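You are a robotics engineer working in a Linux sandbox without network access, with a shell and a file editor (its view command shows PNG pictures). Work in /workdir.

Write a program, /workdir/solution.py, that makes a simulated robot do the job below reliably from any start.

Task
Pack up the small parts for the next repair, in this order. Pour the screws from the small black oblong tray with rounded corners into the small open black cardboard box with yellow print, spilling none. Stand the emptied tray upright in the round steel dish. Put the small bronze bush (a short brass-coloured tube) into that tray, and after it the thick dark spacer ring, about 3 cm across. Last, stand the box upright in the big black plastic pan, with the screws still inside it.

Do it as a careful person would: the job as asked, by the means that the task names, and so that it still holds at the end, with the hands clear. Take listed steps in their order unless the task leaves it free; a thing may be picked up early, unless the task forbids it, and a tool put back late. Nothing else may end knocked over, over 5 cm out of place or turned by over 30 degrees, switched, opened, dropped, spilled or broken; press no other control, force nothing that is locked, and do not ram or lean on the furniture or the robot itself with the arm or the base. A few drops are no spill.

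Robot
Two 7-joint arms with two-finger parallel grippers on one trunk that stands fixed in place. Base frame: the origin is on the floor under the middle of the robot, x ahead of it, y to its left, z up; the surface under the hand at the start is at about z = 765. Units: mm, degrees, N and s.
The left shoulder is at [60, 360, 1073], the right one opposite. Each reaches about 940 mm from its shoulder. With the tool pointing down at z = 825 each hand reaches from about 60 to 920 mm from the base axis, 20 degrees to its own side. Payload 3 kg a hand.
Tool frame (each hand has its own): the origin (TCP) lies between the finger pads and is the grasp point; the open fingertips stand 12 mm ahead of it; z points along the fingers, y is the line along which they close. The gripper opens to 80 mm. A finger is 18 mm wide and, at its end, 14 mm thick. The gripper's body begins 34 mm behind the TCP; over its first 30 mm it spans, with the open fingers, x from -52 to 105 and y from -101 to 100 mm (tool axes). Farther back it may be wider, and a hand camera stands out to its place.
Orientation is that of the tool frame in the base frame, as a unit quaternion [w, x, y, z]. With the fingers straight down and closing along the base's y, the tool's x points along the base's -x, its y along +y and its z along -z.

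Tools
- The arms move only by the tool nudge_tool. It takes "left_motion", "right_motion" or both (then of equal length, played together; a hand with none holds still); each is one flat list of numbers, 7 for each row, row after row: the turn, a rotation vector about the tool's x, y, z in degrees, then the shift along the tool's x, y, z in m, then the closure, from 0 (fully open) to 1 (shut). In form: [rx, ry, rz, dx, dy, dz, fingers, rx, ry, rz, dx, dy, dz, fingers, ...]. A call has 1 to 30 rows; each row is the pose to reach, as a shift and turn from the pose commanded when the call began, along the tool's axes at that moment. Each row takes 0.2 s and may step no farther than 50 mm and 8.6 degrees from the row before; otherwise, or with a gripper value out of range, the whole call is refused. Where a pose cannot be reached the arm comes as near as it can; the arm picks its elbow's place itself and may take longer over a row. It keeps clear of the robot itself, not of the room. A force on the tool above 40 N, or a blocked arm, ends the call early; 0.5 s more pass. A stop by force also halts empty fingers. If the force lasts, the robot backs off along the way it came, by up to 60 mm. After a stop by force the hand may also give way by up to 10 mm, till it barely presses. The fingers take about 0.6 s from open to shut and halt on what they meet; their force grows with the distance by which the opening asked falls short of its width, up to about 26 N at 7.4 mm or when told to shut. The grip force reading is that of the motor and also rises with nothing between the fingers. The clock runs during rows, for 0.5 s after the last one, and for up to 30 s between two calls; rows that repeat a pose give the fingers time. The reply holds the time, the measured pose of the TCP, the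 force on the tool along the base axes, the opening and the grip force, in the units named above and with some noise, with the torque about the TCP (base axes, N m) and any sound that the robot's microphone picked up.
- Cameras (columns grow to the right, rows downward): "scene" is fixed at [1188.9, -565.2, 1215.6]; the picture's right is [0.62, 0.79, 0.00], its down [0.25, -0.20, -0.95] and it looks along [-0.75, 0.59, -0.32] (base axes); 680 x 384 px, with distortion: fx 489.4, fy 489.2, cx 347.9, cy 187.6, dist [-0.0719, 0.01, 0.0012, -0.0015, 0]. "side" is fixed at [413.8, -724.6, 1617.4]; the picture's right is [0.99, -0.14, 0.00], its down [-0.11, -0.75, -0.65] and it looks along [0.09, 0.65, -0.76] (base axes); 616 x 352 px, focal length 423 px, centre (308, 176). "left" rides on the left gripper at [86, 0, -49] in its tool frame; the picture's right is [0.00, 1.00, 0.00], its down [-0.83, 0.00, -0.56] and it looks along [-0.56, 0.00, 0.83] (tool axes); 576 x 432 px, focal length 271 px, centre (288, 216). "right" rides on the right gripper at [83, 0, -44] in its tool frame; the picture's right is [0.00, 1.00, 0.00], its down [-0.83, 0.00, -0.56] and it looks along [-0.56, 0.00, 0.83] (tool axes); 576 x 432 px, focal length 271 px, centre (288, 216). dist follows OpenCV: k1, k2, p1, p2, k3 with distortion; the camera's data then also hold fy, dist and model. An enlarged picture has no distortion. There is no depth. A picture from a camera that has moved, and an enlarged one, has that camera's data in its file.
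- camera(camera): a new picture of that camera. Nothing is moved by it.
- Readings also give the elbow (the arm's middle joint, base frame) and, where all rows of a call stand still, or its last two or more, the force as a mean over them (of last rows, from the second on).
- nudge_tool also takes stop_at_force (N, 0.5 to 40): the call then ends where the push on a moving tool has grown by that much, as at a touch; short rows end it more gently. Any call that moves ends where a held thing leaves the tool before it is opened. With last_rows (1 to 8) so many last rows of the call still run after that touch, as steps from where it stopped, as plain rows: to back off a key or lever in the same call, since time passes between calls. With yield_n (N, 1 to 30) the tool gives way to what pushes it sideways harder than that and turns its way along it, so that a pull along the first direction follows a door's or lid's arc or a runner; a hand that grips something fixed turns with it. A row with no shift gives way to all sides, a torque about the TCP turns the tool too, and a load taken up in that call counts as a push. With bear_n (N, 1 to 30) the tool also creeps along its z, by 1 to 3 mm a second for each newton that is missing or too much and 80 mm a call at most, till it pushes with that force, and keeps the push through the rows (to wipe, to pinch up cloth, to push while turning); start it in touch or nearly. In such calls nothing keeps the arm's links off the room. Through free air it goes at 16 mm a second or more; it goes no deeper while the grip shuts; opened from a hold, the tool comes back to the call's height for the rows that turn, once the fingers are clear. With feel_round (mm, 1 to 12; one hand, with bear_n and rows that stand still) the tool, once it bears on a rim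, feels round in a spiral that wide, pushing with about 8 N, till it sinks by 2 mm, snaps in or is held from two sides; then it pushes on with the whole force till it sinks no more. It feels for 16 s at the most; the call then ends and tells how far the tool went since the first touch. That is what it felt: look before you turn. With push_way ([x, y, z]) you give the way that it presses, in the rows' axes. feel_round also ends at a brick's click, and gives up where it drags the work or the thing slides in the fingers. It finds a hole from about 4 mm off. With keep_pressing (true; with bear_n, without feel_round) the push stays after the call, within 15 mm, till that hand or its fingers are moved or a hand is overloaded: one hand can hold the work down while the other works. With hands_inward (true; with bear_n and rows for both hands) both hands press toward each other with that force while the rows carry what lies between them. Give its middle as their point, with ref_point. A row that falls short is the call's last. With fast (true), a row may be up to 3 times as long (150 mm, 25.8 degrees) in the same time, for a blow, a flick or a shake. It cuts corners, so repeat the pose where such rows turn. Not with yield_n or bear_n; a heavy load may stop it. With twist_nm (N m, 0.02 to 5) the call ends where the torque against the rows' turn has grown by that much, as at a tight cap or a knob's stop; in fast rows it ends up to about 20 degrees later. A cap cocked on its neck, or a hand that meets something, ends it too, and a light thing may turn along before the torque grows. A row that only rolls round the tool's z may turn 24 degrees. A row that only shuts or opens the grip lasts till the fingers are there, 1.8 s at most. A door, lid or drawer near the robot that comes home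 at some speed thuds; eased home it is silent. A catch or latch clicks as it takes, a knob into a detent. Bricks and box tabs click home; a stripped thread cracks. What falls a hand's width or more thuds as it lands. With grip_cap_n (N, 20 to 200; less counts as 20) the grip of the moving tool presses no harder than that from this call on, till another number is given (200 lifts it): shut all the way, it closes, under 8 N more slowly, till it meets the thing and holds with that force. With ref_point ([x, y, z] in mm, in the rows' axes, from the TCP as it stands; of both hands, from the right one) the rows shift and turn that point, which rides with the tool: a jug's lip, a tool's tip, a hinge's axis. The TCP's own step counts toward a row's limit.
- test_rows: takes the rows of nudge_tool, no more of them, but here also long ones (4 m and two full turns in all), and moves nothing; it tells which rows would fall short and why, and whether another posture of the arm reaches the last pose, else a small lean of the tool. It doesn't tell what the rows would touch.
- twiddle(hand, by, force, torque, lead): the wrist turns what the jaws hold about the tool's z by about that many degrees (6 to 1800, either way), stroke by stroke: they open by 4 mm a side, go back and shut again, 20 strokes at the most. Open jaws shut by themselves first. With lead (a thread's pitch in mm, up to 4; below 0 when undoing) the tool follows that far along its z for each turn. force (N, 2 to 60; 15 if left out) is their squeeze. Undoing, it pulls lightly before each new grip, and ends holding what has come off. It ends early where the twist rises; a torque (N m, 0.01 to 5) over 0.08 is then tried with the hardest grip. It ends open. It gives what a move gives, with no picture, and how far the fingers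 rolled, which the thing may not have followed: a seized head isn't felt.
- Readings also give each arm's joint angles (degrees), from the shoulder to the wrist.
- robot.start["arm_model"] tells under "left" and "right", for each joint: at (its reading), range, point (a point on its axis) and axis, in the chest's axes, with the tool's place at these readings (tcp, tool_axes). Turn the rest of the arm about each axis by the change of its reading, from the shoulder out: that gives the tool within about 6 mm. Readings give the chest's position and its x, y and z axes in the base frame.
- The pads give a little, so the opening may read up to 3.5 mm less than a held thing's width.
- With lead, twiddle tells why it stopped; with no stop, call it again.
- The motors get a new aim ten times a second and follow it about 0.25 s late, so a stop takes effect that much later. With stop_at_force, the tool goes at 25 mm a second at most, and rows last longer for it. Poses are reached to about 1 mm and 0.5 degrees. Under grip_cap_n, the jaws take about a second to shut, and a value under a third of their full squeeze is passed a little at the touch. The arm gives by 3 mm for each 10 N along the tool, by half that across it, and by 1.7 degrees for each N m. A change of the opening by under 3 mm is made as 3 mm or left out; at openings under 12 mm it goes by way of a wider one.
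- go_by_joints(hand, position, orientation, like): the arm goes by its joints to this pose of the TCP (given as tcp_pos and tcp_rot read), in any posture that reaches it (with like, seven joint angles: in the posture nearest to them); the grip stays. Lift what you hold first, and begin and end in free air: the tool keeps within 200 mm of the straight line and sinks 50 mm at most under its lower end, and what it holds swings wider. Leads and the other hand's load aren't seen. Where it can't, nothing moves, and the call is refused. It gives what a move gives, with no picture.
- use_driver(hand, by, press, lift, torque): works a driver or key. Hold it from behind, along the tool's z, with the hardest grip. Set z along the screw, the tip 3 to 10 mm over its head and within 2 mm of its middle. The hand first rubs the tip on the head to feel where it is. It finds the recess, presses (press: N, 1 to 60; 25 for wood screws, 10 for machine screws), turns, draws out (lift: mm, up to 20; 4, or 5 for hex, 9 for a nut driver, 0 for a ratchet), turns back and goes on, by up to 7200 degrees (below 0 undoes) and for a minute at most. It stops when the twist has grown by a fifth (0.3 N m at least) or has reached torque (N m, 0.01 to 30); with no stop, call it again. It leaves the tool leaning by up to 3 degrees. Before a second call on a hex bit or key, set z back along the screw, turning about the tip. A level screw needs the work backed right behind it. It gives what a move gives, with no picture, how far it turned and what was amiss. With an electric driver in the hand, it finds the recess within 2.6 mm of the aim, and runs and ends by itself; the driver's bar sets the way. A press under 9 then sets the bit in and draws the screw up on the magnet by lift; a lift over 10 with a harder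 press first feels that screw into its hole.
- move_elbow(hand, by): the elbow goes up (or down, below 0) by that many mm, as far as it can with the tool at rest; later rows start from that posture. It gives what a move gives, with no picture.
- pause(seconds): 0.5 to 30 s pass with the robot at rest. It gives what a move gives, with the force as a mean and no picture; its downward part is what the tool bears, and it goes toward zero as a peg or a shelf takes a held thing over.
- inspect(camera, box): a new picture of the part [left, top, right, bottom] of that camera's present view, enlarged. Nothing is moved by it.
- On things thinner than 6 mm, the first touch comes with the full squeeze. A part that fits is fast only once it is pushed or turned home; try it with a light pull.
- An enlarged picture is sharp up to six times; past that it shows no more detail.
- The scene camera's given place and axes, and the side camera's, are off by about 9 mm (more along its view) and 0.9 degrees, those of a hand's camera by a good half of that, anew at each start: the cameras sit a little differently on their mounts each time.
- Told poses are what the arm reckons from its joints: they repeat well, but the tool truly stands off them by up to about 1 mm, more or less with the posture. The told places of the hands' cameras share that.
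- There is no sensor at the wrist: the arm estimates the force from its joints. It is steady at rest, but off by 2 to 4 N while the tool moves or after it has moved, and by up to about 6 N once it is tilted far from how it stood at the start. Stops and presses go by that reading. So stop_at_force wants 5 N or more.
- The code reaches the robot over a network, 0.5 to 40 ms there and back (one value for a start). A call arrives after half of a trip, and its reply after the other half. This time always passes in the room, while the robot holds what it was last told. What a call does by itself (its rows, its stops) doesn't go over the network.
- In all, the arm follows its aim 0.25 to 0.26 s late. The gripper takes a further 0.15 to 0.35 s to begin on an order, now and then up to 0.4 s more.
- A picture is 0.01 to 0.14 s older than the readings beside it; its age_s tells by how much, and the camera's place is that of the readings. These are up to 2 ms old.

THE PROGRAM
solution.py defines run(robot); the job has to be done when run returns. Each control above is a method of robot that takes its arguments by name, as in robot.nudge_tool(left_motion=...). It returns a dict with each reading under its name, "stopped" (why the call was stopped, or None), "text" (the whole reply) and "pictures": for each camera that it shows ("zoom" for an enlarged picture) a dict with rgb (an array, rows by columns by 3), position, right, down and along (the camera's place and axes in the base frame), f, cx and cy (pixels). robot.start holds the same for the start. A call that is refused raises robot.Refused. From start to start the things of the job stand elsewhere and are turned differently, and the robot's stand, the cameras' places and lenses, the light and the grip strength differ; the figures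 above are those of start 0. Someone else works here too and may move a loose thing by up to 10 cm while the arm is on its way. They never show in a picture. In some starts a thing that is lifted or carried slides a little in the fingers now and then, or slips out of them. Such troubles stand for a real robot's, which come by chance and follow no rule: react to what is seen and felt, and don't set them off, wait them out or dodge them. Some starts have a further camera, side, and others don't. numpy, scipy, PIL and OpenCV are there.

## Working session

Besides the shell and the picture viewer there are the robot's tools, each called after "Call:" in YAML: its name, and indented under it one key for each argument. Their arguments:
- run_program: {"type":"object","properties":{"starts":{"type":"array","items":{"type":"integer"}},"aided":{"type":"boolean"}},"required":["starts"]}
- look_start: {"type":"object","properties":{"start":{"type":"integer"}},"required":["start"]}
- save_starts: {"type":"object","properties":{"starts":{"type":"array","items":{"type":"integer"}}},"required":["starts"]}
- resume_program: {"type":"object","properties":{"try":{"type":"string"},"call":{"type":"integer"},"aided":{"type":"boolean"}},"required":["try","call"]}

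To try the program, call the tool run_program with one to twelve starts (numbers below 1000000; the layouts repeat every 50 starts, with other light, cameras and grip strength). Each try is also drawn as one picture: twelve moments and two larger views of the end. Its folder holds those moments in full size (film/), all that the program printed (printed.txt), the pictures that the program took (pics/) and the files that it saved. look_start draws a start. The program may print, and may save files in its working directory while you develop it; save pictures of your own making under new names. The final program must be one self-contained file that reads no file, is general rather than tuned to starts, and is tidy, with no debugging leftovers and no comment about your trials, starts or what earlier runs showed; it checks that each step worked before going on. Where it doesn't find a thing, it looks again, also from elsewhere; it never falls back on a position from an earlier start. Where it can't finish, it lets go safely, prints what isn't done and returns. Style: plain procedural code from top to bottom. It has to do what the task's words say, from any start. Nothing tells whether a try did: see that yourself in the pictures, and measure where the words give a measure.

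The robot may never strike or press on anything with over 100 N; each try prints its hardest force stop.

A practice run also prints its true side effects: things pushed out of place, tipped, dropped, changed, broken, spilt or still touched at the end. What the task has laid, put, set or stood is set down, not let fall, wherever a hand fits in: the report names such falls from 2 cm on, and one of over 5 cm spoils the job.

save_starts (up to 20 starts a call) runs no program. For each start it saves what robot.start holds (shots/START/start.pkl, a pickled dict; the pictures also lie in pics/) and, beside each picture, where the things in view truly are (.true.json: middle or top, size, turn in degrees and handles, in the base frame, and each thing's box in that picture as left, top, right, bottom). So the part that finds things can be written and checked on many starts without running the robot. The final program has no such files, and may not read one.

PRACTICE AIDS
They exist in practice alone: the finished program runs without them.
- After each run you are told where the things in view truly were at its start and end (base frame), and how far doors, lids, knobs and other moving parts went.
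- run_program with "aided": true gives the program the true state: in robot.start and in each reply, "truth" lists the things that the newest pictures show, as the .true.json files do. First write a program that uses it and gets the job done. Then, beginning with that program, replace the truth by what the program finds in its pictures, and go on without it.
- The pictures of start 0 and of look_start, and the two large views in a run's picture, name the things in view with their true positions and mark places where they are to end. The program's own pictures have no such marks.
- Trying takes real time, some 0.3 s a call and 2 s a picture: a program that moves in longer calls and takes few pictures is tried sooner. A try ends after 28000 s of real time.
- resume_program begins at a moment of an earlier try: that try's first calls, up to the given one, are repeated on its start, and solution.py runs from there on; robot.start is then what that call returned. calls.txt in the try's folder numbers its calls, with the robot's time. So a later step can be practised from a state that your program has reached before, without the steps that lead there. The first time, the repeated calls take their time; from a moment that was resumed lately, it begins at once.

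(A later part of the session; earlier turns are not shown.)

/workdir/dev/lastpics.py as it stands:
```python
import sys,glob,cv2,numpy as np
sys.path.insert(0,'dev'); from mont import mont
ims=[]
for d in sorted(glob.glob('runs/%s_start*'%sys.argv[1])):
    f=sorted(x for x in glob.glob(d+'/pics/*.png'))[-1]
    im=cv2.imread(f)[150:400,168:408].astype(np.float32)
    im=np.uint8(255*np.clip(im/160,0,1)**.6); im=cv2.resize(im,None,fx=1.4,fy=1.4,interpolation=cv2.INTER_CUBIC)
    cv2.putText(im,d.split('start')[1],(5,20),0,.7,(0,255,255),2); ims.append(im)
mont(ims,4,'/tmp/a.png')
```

Call:
run_program:
  starts: [112,113,114,115,116,117,118,119,120,121,122,123]

```text
start 112: the program ran to its end; ended at 281 s after 157 calls; force stops 0; side effects: none; picture: runs/025_start112/film.png
truly, at the start (base frame, mm): screw tray middle [900.0, -26.0, 776.0], turned -28.0 degrees; box of wood screws middle [427.0, -111.0, 786.0], turned 116.0 degrees; steel parts dish middle [390.0, 56.0, 781.0], turned -99.0 degrees; bronze bush middle [276.0, -271.0, 769.0], turned 37.0 degrees; spacer ring middle [402.0, 426.0, 766.0], turned 9.0 degrees; drain pan middle [364.0, -479.0, 789.0], turned 66.0 degrees; compressor shaft middle [626.0, 204.0, 878.0], turned to -0.0 degrees (shut 0.0, open 360.0); compressor middle [630.0, 211.0, 820.0], turned -90.0 degrees; socket wrench middle [584.0, 100.0, 768.0], turned 4.0 degrees; screwdriver middle [720.0, -201.0, 778.0], turned 17.0 degrees
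truly, at the end (base frame, mm): screw tray middle [391.0, 56.0, 785.0], turned 120.0 degrees; box of wood screws middle [364.0, -478.0, 790.0], turned -130.0 degrees; screw middle [325.0, -486.0, 770.0], turned 97.0 degrees; screw middle [364.0, -458.0, 770.0], turned 170.0 degrees; screw middle [337.0, -482.0, 770.0], turned 109.0 degrees; screw middle [346.0, -460.0, 770.0], turned 107.0 degrees; steel parts dish middle [390.0, 56.0, 781.0], turned -99.0 degrees; bronze bush middle [374.0, 85.0, 787.0], turned 87.0 degrees; spacer ring middle [397.0, 50.0, 784.0], turned 20.0 degrees; drain pan middle [364.0, -479.0, 789.0], turned 66.0 degrees
truly, parts that move: compressor shaft turns from 0 (shut) to 360 (open) degrees: -0 at the start, -0 to -0 on the way, -0 at the end; long nose pliers handle turns from 0 (shut) to 32 (open) degrees: 0 at the start, 0 to 0 on the way, 0 at the end; puller tip slides from -50 (shut) to 20 (open) mm: -0 at the start, -0 to -0 on the way, 0 at the end; puller right jaw turns from -8 (shut) to 30 (open) degrees: -0 at the start, -0 to -0 on the way, 0 at the end; puller left jaw turns from -8 (shut) to 30 (open) degrees: -0 at the start, -0 to 0.1 on the way, 0.1 at the end; puller screw turns from 0 (shut) to 360 (open) degrees: -0 at the start, -0 to -0 on the way, 0 at the end; straight circlip pliers handle turns from 0 (shut) to 32 (open) degrees: 0 at the start, 0 to 0 on the way, 0 at the end; second case latch turns from 0 (shut) to 100 (open) degrees: -0 at the start, -0 to -0 on the way, -0 at the end
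The job is done.

start 113: the program ran to its end; ended at 315 s after 176 calls; force stops 0; side effects: none; picture: runs/025_start113/film.png
truly, at the start (base frame, mm): screw tray middle [850.0, 124.0, 776.0], turned -28.0 degrees; box of wood screws middle [411.0, -94.0, 786.0], turned 80.0 degrees; steel parts dish middle [364.0, 234.0, 781.0], turned 0.0 degrees; bronze bush middle [256.0, 80.0, 769.0], turned 106.0 degrees; spacer ring middle [368.0, 416.0, 766.0], turned -91.0 degrees; drain pan middle [367.0, -313.0, 789.0], turned -168.0 degrees; compressor shaft middle [576.0, 354.0, 878.0], turned to -0.0 degrees (shut 0.0, open 360.0); screwdriver middle [670.0, -51.0, 778.0], turned 17.0 degrees; long nose pliers middle [695.0, -91.0, 770.0], turned 14.0 degrees; long nose pliers handle middle [682.0, -78.0, 770.0], turned to 0.0 degrees (shut 0.0, open 32.0); club hammer middle [669.0, -144.0, 780.0], turned 6.0 degrees; deep socket middle [642.0, 55.0, 773.0], turned -129.0 degrees; compressor middle [580.0, 361.0, 820.0], turned -90.0 degrees; socket wrench middle [534.0, 250.0, 768.0], turned 4.0 degrees; extension bar middle [614.0, 94.0, 770.0], turned -164.0 degrees; puller tip middle [703.0, 65.0, 774.0], slid to -0.0 (shut -50.0, open 20.0)
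truly, at the end (base frame, mm): screw tray middle [365.0, 232.0, 785.0], turned 140.0 degrees; box of wood screws middle [365.0, -314.0, 790.0], turned 12.0 degrees; screw middle [387.0, -335.0, 770.0], turned 103.0 degrees; screw middle [364.0, -291.0, 770.0], turned 108.0 degrees; screw middle [345.0, -296.0, 770.0], turned 91.0 degrees; screw middle [366.0, -288.0, 774.0], turned 169.0 degrees; steel parts dish middle [364.0, 234.0, 781.0], turned 0.0 degrees; bronze bush middle [393.0, 211.0, 787.0], turned 95.0 degrees; spacer ring middle [359.0, 238.0, 784.0], turned -101.0 degrees; drain pan middle [367.0, -313.0, 789.0], turned -168.0 degrees
truly, parts that move: compressor shaft turns from 0 (shut) to 360 (open) degrees: -0 at the start, -0 to -0 on the way, -0 at the end; long nose pliers handle turns from 0 (shut) to 32 (open) degrees: 0 at the start, 0 to 0 on the way, 0 at the end; puller tip slides from -50 (shut) to 20 (open) mm: -0 at the start, -0 to -0 on the way, -0 at the end; puller left jaw turns from -8 (shut) to 30 (open) degrees: -0 at the start, -0 to -0 on the way, -0 at the end; puller screw turns from 0 (shut) to 360 (open) degrees: -0 at the start, -0 to -0 on the way, -0 at the end; puller right jaw turns from -8 (shut) to 30 (open) degrees: -0 at the start, -0 to -0 on the way, -0 at the end; pulley bearing turns from 0 (shut) to 360 (open) degrees: -0 at the start, -0 to -0 on the way, -0 at the end; straight circlip pliers handle turns from 0 (shut) to 32 (open) degrees: 0 at the start, 0 to 0 on the way, 0 at the end
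The job is done.

start 114: the program ran to its end; ended at 305 s after 173 calls; force stops 0; side effects: none; picture: runs/025_start114/film.png
truly, at the start (base frame, mm): screw tray middle [900.0, -26.0, 776.0], turned -28.0 degrees; box of wood screws middle [306.0, -164.0, 786.0], turned 24.0 degrees; screw middle [908.0, -20.0, 772.0], turned 146.0 degrees; steel parts dish middle [418.0, 250.0, 781.0], turned 169.0 degrees; bronze bush middle [423.0, -45.0, 769.0], turned 143.0 degrees; spacer ring middle [279.0, 226.0, 766.0], turned 99.0 degrees; drain pan middle [425.0, -488.0, 789.0], turned -8.0 degrees; compressor shaft middle [626.0, 204.0, 878.0], turned to -0.0 degrees (shut 0.0, open 360.0); compressor middle [630.0, 211.0, 820.0], turned -90.0 degrees; socket wrench middle [584.0, 100.0, 768.0], turned 4.0 degrees; screwdriver middle [720.0, -201.0, 778.0], turned 17.0 degrees; cold chisel middle [679.0, 134.0, 770.0], turned 1.0 degrees; hook pick middle [647.0, 69.0, 769.0], turned -32.0 degrees; long nose pliers handle middle [732.0, -228.0, 770.0], turned to 0.0 degrees (shut 0.0, open 32.0); long nose pliers middle [745.0, -241.0, 770.0], turned 14.0 degrees; 8 mm spanner middle [711.0, 74.0, 767.0], turned 147.0 degrees
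truly, at the end (base frame, mm): screw tray middle [420.0, 249.0, 785.0], turned 80.0 degrees; box of wood screws middle [423.0, -488.0, 790.0], turned -9.0 degrees; screw middle [423.0, -472.0, 770.0], turned -161.0 degrees; screw middle [443.0, -469.0, 774.0], turned -131.0 degrees; screw middle [386.0, -454.0, 770.0], turned 164.0 degrees; screw middle [422.0, -501.0, 770.0], turned -103.0 degrees; steel parts dish middle [418.0, 250.0, 781.0], turned 169.0 degrees; bronze bush middle [414.0, 215.0, 787.0], turned 113.0 degrees; spacer ring middle [421.0, 258.0, 784.0], turned 108.0 degrees; drain pan middle [425.0, -488.0, 789.0], turned -8.0 degrees
truly, parts that move: compressor shaft turns from 0 (shut) to 360 (open) degrees: -0 at the start, -0 to -0 on the way, -0 at the end; long nose pliers handle turns from 0 (shut) to 32 (open) degrees: 0 at the start, 0 to 0 on the way, 0 at the end; puller tip slides from -50 (shut) to 20 (open) mm: -0 at the start, -0 to -0 on the way, 0 at the end; puller right jaw turns from -8 (shut) to 30 (open) degrees: -0 at the start, -0 to 0.1 on the way, 0.1 at the end; puller left jaw turns from -8 (shut) to 30 (open) degrees: -0 at the start, -0 to 0.5 on the way, 0.5 at the end; puller screw turns from 0 (shut) to 360 (open) degrees: -0 at the start, -0 to -0 on the way, 0 at the end; straight circlip pliers handle turns from 0 (shut) to 32 (open) degrees: 0 at the start, 0 to 0 on the way, 0 at the end; second case latch turns from 0 (shut) to 100 (open) degrees: -0 at the start, -0 to -0 on the way, -0 at the end
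The job is done.

start 115: the program ran to its end; ended at 271 s after 151 calls; force stops 0; side effects: none; picture: runs/025_start115/film.png
truly, at the start (base frame, mm): screw tray middle [850.0, -76.0, 776.0], turned -28.0 degrees; box of wood screws middle [402.0, -205.0, 786.0], turned 162.0 degrees; screw middle [838.0, -78.0, 772.0], turned -4.0 degrees; screw middle [858.0, -70.0, 772.0], turned 146.0 degrees; screw middle [874.0, -91.0, 772.0], turned 46.0 degrees; steel parts dish middle [303.0, 24.0, 781.0], turned -84.0 degrees; bronze bush middle [240.0, -227.0, 769.0], turned 10.0 degrees; spacer ring middle [445.0, 252.0, 766.0], turned -155.0 degrees; drain pan middle [392.0, -541.0, 789.0], turned -88.0 degrees; compressor shaft middle [576.0, 154.0, 878.0], turned to -0.0 degrees (shut 0.0, open 360.0); compressor middle [580.0, 161.0, 820.0], turned -90.0 degrees; cold chisel middle [629.0, 84.0, 770.0], turned 1.0 degrees; short socket middle [715.0, 61.0, 776.0], turned 5.0 degrees; 8 mm spanner middle [661.0, 24.0, 767.0], turned 147.0 degrees; hook pick middle [597.0, 19.0, 769.0], turned -32.0 degrees; clutch plate middle [744.0, 187.0, 775.0], turned -80.0 degrees
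truly, at the end (base frame, mm): screw tray middle [302.0, 26.0, 785.0], turned -60.0 degrees; box of wood screws middle [392.0, -540.0, 790.0], turned 93.0 degrees; screw middle [397.0, -525.0, 770.0], turned 40.0 degrees; screw middle [397.0, -543.0, 770.0], turned -73.0 degrees; steel parts dish middle [303.0, 24.0, 781.0], turned -84.0 degrees; bronze bush middle [321.0, -4.0, 787.0], turned 41.0 degrees; spacer ring middle [298.0, 35.0, 784.0], turned 135.0 degrees; drain pan middle [392.0, -541.0, 789.0], turned -88.0 degrees
truly, parts that move: compressor shaft turns from 0 (shut) to 360 (open) degrees: -0 at the start, -0 to -0 on the way, -0 at the end; straight circlip pliers handle turns from 0 (shut) to 32 (open) degrees: 0 at the start, 0 to 0 on the way, 0 at the end; long nose pliers handle turns from 0 (shut) to 32 (open) degrees: 0 at the start, 0 to 0 on the way, 0 at the end; puller right jaw turns from -8 (shut) to 30 (open) degrees: -0 at the start, -0 to -0 on the way, -0 at the end; puller tip slides from -50 (shut) to 20 (open) mm: -0 at the start, -0 to -0 on the way, -0 at the end; puller left jaw turns from -8 (shut) to 30 (open) degrees: -0 at the start, -0 to -0 on the way, -0 at the end; puller screw turns from 0 (shut) to 360 (open) degrees: -0 at the start, -0 to -0 on the way, -0 at the end; second case latch turns from 0 (shut) to 100 (open) degrees: -0 at the start, -0 to -0 on the way, -0 at the end
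The job is done.

start 116: the program ran to its end; ended at 280 s after 153 calls; force stops 0; side effects: none; picture: runs/025_start116/film.png
truly, at the start (base frame, mm): screw tray middle [900.0, 174.0, 776.0], turned -28.0 degrees; box of wood screws middle [424.0, 76.0, 786.0], turned -158.0 degrees; screw middle [888.0, 172.0, 772.0], turned -4.0 degrees; screw middle [924.0, 159.0, 772.0], turned 46.0 degrees; steel parts dish middle [324.0, 245.0, 781.0], turned 97.0 degrees; bronze bush middle [376.0, -23.0, 769.0], turned 39.0 degrees; spacer ring middle [338.0, 382.0, 766.0], turned -144.0 degrees; drain pan middle [361.0, -343.0, 789.0], turned 48.0 degrees; compressor shaft middle [626.0, 404.0, 878.0], turned to -0.0 degrees (shut 0.0, open 360.0); screwdriver middle [720.0, -1.0, 778.0], turned 17.0 degrees; compressor middle [630.0, 411.0, 820.0], turned -90.0 degrees; long nose pliers middle [745.0, -41.0, 770.0], turned 14.0 degrees; long nose pliers handle middle [732.0, -28.0, 770.0], turned to 0.0 degrees (shut 0.0, open 32.0); club hammer middle [719.0, -94.0, 780.0], turned 6.0 degrees; socket wrench middle [584.0, 300.0, 768.0], turned 4.0 degrees; cold chisel middle [679.0, 333.0, 770.0], turned 1.0 degrees
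truly, at the end (base frame, mm): screw tray middle [326.0, 243.0, 785.0], turned 120.0 degrees; box of wood screws middle [360.0, -344.0, 790.0], turned -133.0 degrees; screw middle [357.0, -311.0, 770.0], turned 109.0 degrees; screw middle [339.0, -349.0, 770.0], turned 91.0 degrees; screw middle [353.0, -362.0, 770.0], turned -77.0 degrees; screw middle [348.0, -320.0, 770.0], turned 148.0 degrees; steel parts dish middle [324.0, 245.0, 781.0], turned 97.0 degrees; bronze bush middle [309.0, 273.0, 787.0], turned 132.0 degrees; spacer ring middle [332.0, 236.0, 784.0], turned -94.0 degrees; drain pan middle [361.0, -343.0, 789.0], turned 48.0 degrees
truly, parts that move: compressor shaft turns from 0 (shut) to 360 (open) degrees: -0 at the start, -0 to -0 on the way, -0 at the end; long nose pliers handle turns from 0 (shut) to 32 (open) degrees: 0 at the start, 0 to 0 on the way, 0 at the end; puller tip slides from -50 (shut) to 20 (open) mm: -0 at the start, -0 to -0 on the way, -0 at the end; puller right jaw turns from -8 (shut) to 30 (open) degrees: -0 at the start, -0 to 0.1 on the way, 0.1 at the end; puller left jaw turns from -8 (shut) to 30 (open) degrees: -0 at the start, -0 to 0.3 on the way, 0.3 at the end; puller screw turns from 0 (shut) to 360 (open) degrees: -0 at the start, -0 to -0 on the way, -0 at the end; pulley bearing turns from 0 (shut) to 360 (open) degrees: -0 at the start, -0 to -0 on the way, -0 at the end; straight circlip pliers handle turns from 0 (shut) to 32 (open) degrees: 0 at the start, 0 to 0 on the way, 0 at the end
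The job is done.

start 117: the program ran to its end; ended at 303 s after 177 calls; force stops 0; side effects: none; picture: runs/025_start117/film.png
truly, at the start (base frame, mm): screw tray middle [850.0, 24.0, 776.0], turned -28.0 degrees; box of wood screws middle [276.0, -118.0, 786.0], turned 11.0 degrees; steel parts dish middle [432.0, 34.0, 781.0], turned 169.0 degrees; bronze bush middle [225.0, 208.0, 769.0], turned 74.0 degrees; spacer ring middle [381.0, 474.0, 766.0], turned 85.0 degrees; drain pan middle [369.0, -464.0, 789.0], turned -155.0 degrees; compressor shaft middle [576.0, 254.0, 878.0], turned to -0.0 degrees (shut 0.0, open 360.0); compressor middle [580.0, 261.0, 820.0], turned -90.0 degrees; cold chisel middle [629.0, 183.0, 770.0], turned 1.0 degrees; screwdriver middle [670.0, -151.0, 778.0], turned 17.0 degrees; short socket middle [715.0, 161.0, 776.0], turned 5.0 degrees; socket wrench middle [534.0, 150.0, 768.0], turned 4.0 degrees; long nose pliers handle middle [682.0, -178.0, 770.0], turned to 0.0 degrees (shut 0.0, open 32.0); 8 mm spanner middle [661.0, 124.0, 767.0], turned 147.0 degrees; long nose pliers middle [695.0, -191.0, 770.0], turned 14.0 degrees; hook pick middle [597.0, 119.0, 769.0], turned -32.0 degrees
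truly, at the end (base frame, mm): screw tray middle [433.0, 33.0, 785.0], turned -121.0 degrees; box of wood screws middle [369.0, -464.0, 790.0], turned 25.0 degrees; screw middle [378.0, -484.0, 774.0], turned 138.0 degrees; screw middle [387.0, -462.0, 770.0], turned -71.0 degrees; screw middle [366.0, -486.0, 770.0], turned -127.0 degrees; steel parts dish middle [432.0, 34.0, 781.0], turned 169.0 degrees; bronze bush middle [418.0, 2.0, 787.0], turned 65.0 degrees; spacer ring middle [439.0, 41.0, 784.0], turned 34.0 degrees; drain pan middle [369.0, -464.0, 789.0], turned -155.0 degrees
truly, parts that move: compressor shaft turns from 0 (shut) to 360 (open) degrees: -0 at the start, -0 to -0 on the way, -0 at the end; long nose pliers handle turns from 0 (shut) to 32 (open) degrees: 0 at the start, 0 to 0 on the way, 0 at the end; puller left jaw turns from -8 (shut) to 30 (open) degrees: -0 at the start, -0 to 0.1 on the way, 0.1 at the end; straight circlip pliers handle turns from 0 (shut) to 32 (open) degrees: 0 at the start, 0 to 0 on the way, 0 at the end; puller tip slides from -50 (shut) to 20 (open) mm: -0 at the start, -0 to -0 on the way, -0 at the end; puller right jaw turns from -8 (shut) to 30 (open) degrees: -0 at the start, -0 to -0 on the way, 0 at the end; puller screw turns from 0 (shut) to 360 (open) degrees: -0 at the start, -0 to -0 on the way, 0 at the end; second case latch turns from 0 (shut) to 100 (open) degrees: -0 at the start, -0 to -0 on the way, -0 at the end
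The job is done.

start 118: the program ran to its end; ended at 314 s after 177 calls; force stops 0; side effects: none; picture: runs/025_start118/film.png
truly, at the start (base frame, mm): screw tray middle [850.0, -76.0, 776.0], turned -28.0 degrees; box of wood screws middle [308.0, -227.0, 786.0], turned -57.0 degrees; steel parts dish middle [275.0, 52.0, 781.0], turned 83.0 degrees; bronze bush middle [458.0, -179.0, 769.0], turned -23.0 degrees; spacer ring middle [240.0, 232.0, 766.0], turned -125.0 degrees; drain pan middle [411.0, -544.0, 789.0], turned 32.0 degrees; compressor shaft middle [576.0, 154.0, 878.0], turned to -0.0 degrees (shut 0.0, open 360.0); compressor middle [580.0, 161.0, 820.0], turned -90.0 degrees; cold chisel middle [629.0, 84.0, 770.0], turned 1.0 degrees; socket wrench middle [534.0, 50.0, 768.0], turned 4.0 degrees; hook pick middle [597.0, 19.0, 769.0], turned -32.0 degrees; 8 mm spanner middle [661.0, 24.0, 767.0], turned 147.0 degrees; screwdriver middle [670.0, -251.0, 778.0], turned 17.0 degrees; short socket middle [715.0, 61.0, 776.0], turned 5.0 degrees
truly, at the end (base frame, mm): screw tray middle [273.0, 54.0, 785.0], turned -20.0 degrees; box of wood screws middle [410.0, -543.0, 790.0], turned 33.0 degrees; screw middle [431.0, -564.0, 774.0], turned -144.0 degrees; screw middle [401.0, -572.0, 770.0], turned -73.0 degrees; screw middle [437.0, -545.0, 770.0], turned -78.0 degrees; screw middle [412.0, -572.0, 770.0], turned -85.0 degrees; steel parts dish middle [275.0, 52.0, 781.0], turned 83.0 degrees; bronze bush middle [305.0, 41.0, 787.0], turned -31.0 degrees; spacer ring middle [264.0, 60.0, 784.0], turned -16.0 degrees; drain pan middle [411.0, -544.0, 789.0], turned 32.0 degrees
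truly, parts that move: compressor shaft turns from 0 (shut) to 360 (open) degrees: -0 at the start, -0 to -0 on the way, -0 at the end; straight circlip pliers handle turns from 0 (shut) to 32 (open) degrees: 0 at the start, 0 to 0 on the way, 0 at the end; long nose pliers handle turns from 0 (shut) to 32 (open) degrees: 0 at the start, 0 to 0 on the way, 0 at the end; puller tip slides from -50 (shut) to 20 (open) mm: -0 at the start, -0 to -0 on the way, -0 at the end; puller right jaw turns from -8 (shut) to 30 (open) degrees: -0 at the start, -0 to -0 on the way, -0 at the end; puller left jaw turns from -8 (shut) to 30 (open) degrees: -0 at the start, -0 to -0 on the way, -0 at the end; puller screw turns from 0 (shut) to 360 (open) degrees: -0 at the start, -0 to -0 on the way, -0 at the end; second case latch turns from 0 (shut) to 100 (open) degrees: -0 at the start, -0 to -0 on the way, -0 at the end
The job is done.

start 119: the program ran to its end; ended at 307 s after 174 calls; force stops 0; side effects: none; picture: runs/025_start119/film.png
truly, at the start (base frame, mm): screw tray middle [900.0, 74.0, 776.0], turned -28.0 degrees; box of wood screws middle [351.0, -209.0, 786.0], turned -96.0 degrees; steel parts dish middle [330.0, 152.0, 781.0], turned 155.0 degrees; spacer ring middle [297.0, 408.0, 766.0], turned 123.0 degrees; drain pan middle [459.0, -431.0, 789.0], turned 123.0 degrees; compressor shaft middle [626.0, 304.0, 878.0], turned to -0.0 degrees (shut 0.0, open 360.0); compressor middle [630.0, 311.0, 820.0], turned -90.0 degrees; socket wrench middle [584.0, 200.0, 768.0], turned 4.0 degrees; hook pick middle [647.0, 169.0, 769.0], turned -32.0 degrees; cold chisel middle [679.0, 234.0, 770.0], turned 1.0 degrees; 8 mm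 spanner middle [711.0, 174.0, 767.0], turned 147.0 degrees; short socket middle [765.0, 211.0, 776.0], turned 5.0 degrees; extension bar middle [664.0, 44.0, 770.0], turned -164.0 degrees; deep socket middle [692.0, 6.0, 773.0], turned -129.0 degrees; thrust washer middle [738.0, 52.0, 766.0], turned -90.0 degrees; circlip middle [802.0, 203.0, 766.0], turned -150.0 degrees
truly, at the end (base frame, mm): screw tray middle [330.0, 151.0, 785.0], turned 120.0 degrees; box of wood screws middle [458.0, -428.0, 790.0], turned -58.0 degrees; screw middle [464.0, -391.0, 770.0], turned 113.0 degrees; screw middle [481.0, -416.0, 770.0], turned 78.0 degrees; screw middle [477.0, -435.0, 770.0], turned -59.0 degrees; steel parts dish middle [330.0, 152.0, 781.0], turned 155.0 degrees; bronze bush middle [349.0, 122.0, 787.0], turned 176.0 degrees; spacer ring middle [327.0, 160.0, 784.0], turned -167.0 degrees; drain pan middle [459.0, -431.0, 789.0], turned 123.0 degrees
truly, parts that move: compressor shaft turns from 0 (shut) to 360 (open) degrees: -0 at the start, -0 to -0 on the way, -0 at the end; puller left jaw turns from -8 (shut) to 30 (open) degrees: -0 at the start, -0 to 0.4 on the way, 0.4 at the end; puller tip slides from -50 (shut) to 20 (open) mm: -0 at the start, -0 to -0 on the way, 0 at the end; long nose pliers handle turns from 0 (shut) to 32 (open) degrees: 0 at the start, 0 to 0 on the way, 0 at the end; pulley bearing turns from 0 (shut) to 360 (open) degrees: -0 at the start, -0 to -0 on the way, -0 at the end; puller right jaw turns from -8 (shut) to 30 (open) degrees: -0 at the start, -0 to 0.1 on the way, 0.1 at the end; puller screw turns from 0 (shut) to 360 (open) degrees: -0 at the start, -0 to -0 on the way, 0 at the end; straight circlip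 pliers handle turns from 0 (shut) to 32 (open) degrees: 0 at the start, 0 to 0 on the way, 0 at the end
The job is done.

start 120: the program ran to its end; ended at 306 s after 172 calls; force stops 0; side effects: none; picture: runs/025_start120/film.png
truly, at the start (base frame, mm): screw tray middle [850.0, 24.0, 776.0], turned -28.0 degrees; box of wood screws middle [290.0, -303.0, 786.0], turned -164.0 degrees; screw middle [825.0, 42.0, 772.0], turned 76.0 degrees; screw middle [858.0, 30.0, 772.0], turned 146.0 degrees; steel parts dish middle [322.0, 114.0, 781.0], turned 167.0 degrees; bronze bush middle [295.0, -56.0, 769.0], turned 49.0 degrees; spacer ring middle [391.0, 282.0, 766.0], turned 59.0 degrees; drain pan middle [317.0, -497.0, 789.0], turned -175.0 degrees; compressor shaft middle [576.0, 254.0, 878.0], turned to -0.0 degrees (shut 0.0, open 360.0); screwdriver middle [670.0, -151.0, 778.0], turned 17.0 degrees; long nose pliers middle [695.0, -191.0, 770.0], turned 14.0 degrees; long nose pliers handle middle [682.0, -178.0, 770.0], turned to 0.0 degrees (shut 0.0, open 32.0); hook pick middle [597.0, 119.0, 769.0], turned -32.0 degrees; wire scrap middle [545.0, 34.0, 766.0], turned -82.0 degrees; extension bar middle [614.0, -6.0, 770.0], turned -164.0 degrees; compressor middle [580.0, 261.0, 820.0], turned -90.0 degrees
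truly, at the end (base frame, mm): screw tray middle [319.0, 116.0, 785.0], turned -60.0 degrees; box of wood screws middle [339.0, -494.0, 790.0], turned -175.0 degrees; screw middle [342.0, -501.0, 770.0], turned 14.0 degrees; steel parts dish middle [322.0, 114.0, 781.0], turned 167.0 degrees; bronze bush middle [337.0, 86.0, 787.0], turned 42.0 degrees; spacer ring middle [315.0, 125.0, 784.0], turned 69.0 degrees; drain pan middle [317.0, -497.0, 789.0], turned -175.0 degrees
truly, parts that move: compressor shaft turns from 0 (shut) to 360 (open) degrees: -0 at the start, -0 to -0 on the way, -0 at the end; long nose pliers handle turns from 0 (shut) to 32 (open) degrees: 0 at the start, 0 to 0 on the way, 0 at the end; puller left jaw turns from -8 (shut) to 30 (open) degrees: -0 at the start, -0 to -0 on the way, 0 at the end; puller tip slides from -50 (shut) to 20 (open) mm: -0 at the start, -0 to -0 on the way, -0 at the end; puller right jaw turns from -8 (shut) to 30 (open) degrees: -0 at the start, -0 to -0 on the way, 0 at the end; puller screw turns from 0 (shut) to 360 (open) degrees: -0 at the start, -0 to -0 on the way, -0 at the end; straight circlip pliers handle turns from 0 (shut) to 32 (open) degrees: 0 at the start, 0 to 0 on the way, 0 at the end
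The job is done.

start 121: the program ran to its end; ended at 274 s after 154 calls; force stops 0; side effects: none; picture: runs/025_start121/film.png
truly, at the start (base frame, mm): screw tray middle [900.0, 24.0, 776.0], turned -28.0 degrees; box of wood screws middle [378.0, -131.0, 786.0], turned -166.0 degrees; steel parts dish middle [374.0, 111.0, 781.0], turned -18.0 degrees; bronze bush middle [501.0, 91.0, 769.0], turned 37.0 degrees; spacer ring middle [454.0, 378.0, 766.0], turned 15.0 degrees; drain pan middle [368.0, -457.0, 789.0], turned 27.0 degrees; compressor shaft middle [626.0, 254.0, 878.0], turned to -0.0 degrees (shut 0.0, open 360.0); screwdriver middle [720.0, -151.0, 778.0], turned 17.0 degrees; long nose pliers middle [745.0, -191.0, 770.0], turned 14.0 degrees; long nose pliers handle middle [732.0, -178.0, 770.0], turned to 0.0 degrees (shut 0.0, open 32.0); club hammer middle [719.0, -244.0, 780.0], turned 6.0 degrees; compressor middle [630.0, 261.0, 820.0], turned -90.0 degrees; deep socket middle [692.0, -45.0, 773.0], turned -129.0 degrees; extension bar middle [664.0, -6.0, 770.0], turned -164.0 degrees; puller tip middle [753.0, -35.0, 774.0], slid to -0.0 (shut -50.0, open 20.0); puller right jaw middle [808.0, -70.0, 773.0], turned to -0.0 degrees (shut -8.0, open 30.0)
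truly, at the end (base frame, mm): screw tray middle [375.0, 110.0, 785.0], turned 120.0 degrees; box of wood screws middle [367.0, -458.0, 790.0], turned -153.0 degrees; screw middle [370.0, -441.0, 770.0], turned 115.0 degrees; steel parts dish middle [374.0, 111.0, 781.0], turned -18.0 degrees; bronze bush middle [359.0, 141.0, 787.0], turned 63.0 degrees; spacer ring middle [380.0, 102.0, 784.0], turned 24.0 degrees; drain pan middle [368.0, -457.0, 789.0], turned 27.0 degrees
truly, parts that move: compressor shaft turns from 0 (shut) to 360 (open) degrees: -0 at the start, -0 to -0 on the way, -0 at the end; long nose pliers handle turns from 0 (shut) to 32 (open) degrees: 0 at the start, 0 to 0 on the way, 0 at the end; puller tip slides from -50 (shut) to 20 (open) mm: -0 at the start, -0 to -0 on the way, -0 at the end; puller right jaw turns from -8 (shut) to 30 (open) degrees: -0 at the start, -0 to 0.2 on the way, 0.1 at the end; puller screw turns from 0 (shut) to 360 (open) degrees: -0 at the start, -0 to -0 on the way, -0 at the end; puller left jaw turns from -8 (shut) to 30 (open) degrees: -0 at the start, -0.1 to -0 on the way, -0.1 at the end; straight circlip pliers handle turns from 0 (shut) to 32 (open) degrees: 0 at the start, 0 to 0 on the way, 0 at the end; second case latch turns from 0 (shut) to 100 (open) degrees: -0 at the start, -0 to -0 on the way, -0 at the end
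The job is done.

start 122: the program ran to its end; ended at 325 s after 183 calls; force stops 0; side effects: none; picture: runs/025_start122/film.png
truly, at the start (base frame, mm): screw tray middle [900.0, 24.0, 776.0], turned -28.0 degrees; box of wood screws middle [368.0, -230.0, 786.0], turned 44.0 degrees; screw middle [888.0, 22.0, 772.0], turned -4.0 degrees; screw middle [908.0, 30.0, 772.0], turned 146.0 degrees; steel parts dish middle [319.0, 95.0, 781.0], turned -1.0 degrees; bronze bush middle [404.0, -5.0, 769.0], turned -99.0 degrees; spacer ring middle [490.0, 340.0, 766.0], turned -176.0 degrees; drain pan middle [430.0, -482.0, 789.0], turned -28.0 degrees; compressor shaft middle [626.0, 254.0, 878.0], turned to -0.0 degrees (shut 0.0, open 360.0); screwdriver middle [720.0, -151.0, 778.0], turned 17.0 degrees; long nose pliers middle [745.0, -191.0, 770.0], turned 14.0 degrees; long nose pliers handle middle [732.0, -178.0, 770.0], turned to 0.0 degrees (shut 0.0, open 32.0); club hammer middle [719.0, -244.0, 780.0], turned 6.0 degrees; compressor middle [630.0, 261.0, 820.0], turned -90.0 degrees; deep socket middle [692.0, -45.0, 773.0], turned -129.0 degrees; cold chisel middle [679.0, 183.0, 770.0], turned 1.0 degrees
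truly, at the end (base frame, mm): screw tray middle [319.0, 95.0, 785.0], turned 101.0 degrees; box of wood screws middle [428.0, -480.0, 790.0], turned -28.0 degrees; screw middle [439.0, -458.0, 770.0], turned 78.0 degrees; screw middle [453.0, -466.0, 770.0], turned -74.0 degrees; screw middle [427.0, -464.0, 770.0], turned 63.0 degrees; screw middle [445.0, -476.0, 770.0], turned 22.0 degrees; steel parts dish middle [319.0, 95.0, 781.0], turned -1.0 degrees; bronze bush middle [314.0, 129.0, 787.0], turned -46.0 degrees; spacer ring middle [321.0, 87.0, 784.0], turned 175.0 degrees; drain pan middle [430.0, -482.0, 789.0], turned -28.0 degrees
truly, parts that move: compressor shaft turns from 0 (shut) to 360 (open) degrees: -0 at the start, -0 to -0 on the way, -0 at the end; long nose pliers handle turns from 0 (shut) to 32 (open) degrees: 0 at the start, 0 to 0 on the way, 0 at the end; puller tip slides from -50 (shut) to 20 (open) mm: -0 at the start, -0 to -0 on the way, -0 at the end; puller right jaw turns from -8 (shut) to 30 (open) degrees: -0 at the start, -0 to -0 on the way, 0 at the end; puller left jaw turns from -8 (shut) to 30 (open) degrees: -0 at the start, -0 to -0 on the way, -0 at the end; puller screw turns from 0 (shut) to 360 (open) degrees: -0 at the start, -0 to -0 on the way, -0 at the end; straight circlip pliers handle turns from 0 (shut) to 32 (open) degrees: 0 at the start, 0 to 0 on the way, 0 at the end
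Trouble: the box has been moved.
The job is done.

start 123: the program ran to its end; ended at 305 s after 175 calls; force stops 0; side effects: none; picture: runs/025_start123/film.png
truly, at the start (base frame, mm): screw tray middle [900.0, 124.0, 776.0], turned -28.0 degrees; box of wood screws middle [393.0, -34.0, 786.0], turned -73.0 degrees; screw middle [875.0, 142.0, 772.0], turned 76.0 degrees; screw middle [908.0, 130.0, 772.0], turned 146.0 degrees; steel parts dish middle [390.0, 207.0, 781.0], turned -168.0 degrees; bronze bush middle [277.0, 74.0, 769.0], turned 0.0 degrees; spacer ring middle [384.0, 530.0, 766.0], turned -46.0 degrees; drain pan middle [349.0, -243.0, 789.0], turned -163.0 degrees; compressor shaft middle [626.0, 354.0, 878.0], turned to -0.0 degrees (shut 0.0, open 360.0); compressor middle [630.0, 361.0, 820.0], turned -90.0 degrees; screwdriver middle [720.0, -51.0, 778.0], turned 17.0 degrees; long nose pliers middle [745.0, -91.0, 770.0], turned 14.0 degrees; long nose pliers handle middle [732.0, -78.0, 770.0], turned to 0.0 degrees (shut 0.0, open 32.0); socket wrench middle [584.0, 250.0, 768.0], turned 4.0 degrees; club hammer middle [719.0, -144.0, 780.0], turned 6.0 degrees; cold chisel middle [679.0, 283.0, 770.0], turned 1.0 degrees
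truly, at the end (base frame, mm): screw tray middle [390.0, 206.0, 785.0], turned 141.0 degrees; box of wood screws middle [347.0, -245.0, 790.0], turned 17.0 degrees; screw middle [338.0, -222.0, 770.0], turned 114.0 degrees; screw middle [354.0, -219.0, 770.0], turned 138.0 degrees; screw middle [330.0, -231.0, 770.0], turned 92.0 degrees; screw middle [346.0, -222.0, 770.0], turned 129.0 degrees; steel parts dish middle [390.0, 207.0, 781.0], turned -168.0 degrees; bronze bush middle [417.0, 184.0, 787.0], turned -29.0 degrees; spacer ring middle [383.0, 212.0, 784.0], turned 4.0 degrees; drain pan middle [349.0, -243.0, 789.0], turned -163.0 degrees
truly, parts that move: compressor shaft turns from 0 (shut) to 360 (open) degrees: -0 at the start, -0 to -0 on the way, -0 at the end; long nose pliers handle turns from 0 (shut) to 32 (open) degrees: 0 at the start, 0 to 0 on the way, 0 at the end; puller tip slides from -50 (shut) to 20 (open) mm: -0 at the start, -0 to -0 on the way, -0 at the end; puller left jaw turns from -8 (shut) to 30 (open) degrees: -0 at the start, -0 to -0 on the way, -0 at the end; puller right jaw turns from -8 (shut) to 30 (open) degrees: -0 at the start, -0 to -0 on the way, -0 at the end; pulley bearing turns from 0 (shut) to 360 (open) degrees: -0 at the start, -0 to -0 on the way, -0 at the end; puller screw turns from 0 (shut) to 360 (open) degrees: -0 at the start, -0 to -0 on the way, -0 at the end; straight circlip pliers handle turns from 0 (shut) to 32 (open) degrees: 0 at the start, 0 to 0 on the way, 0 at the end
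The job is done.
```

```bash
cd /workdir; python dev/lastpics.py 025
```

```text
(no output)
```

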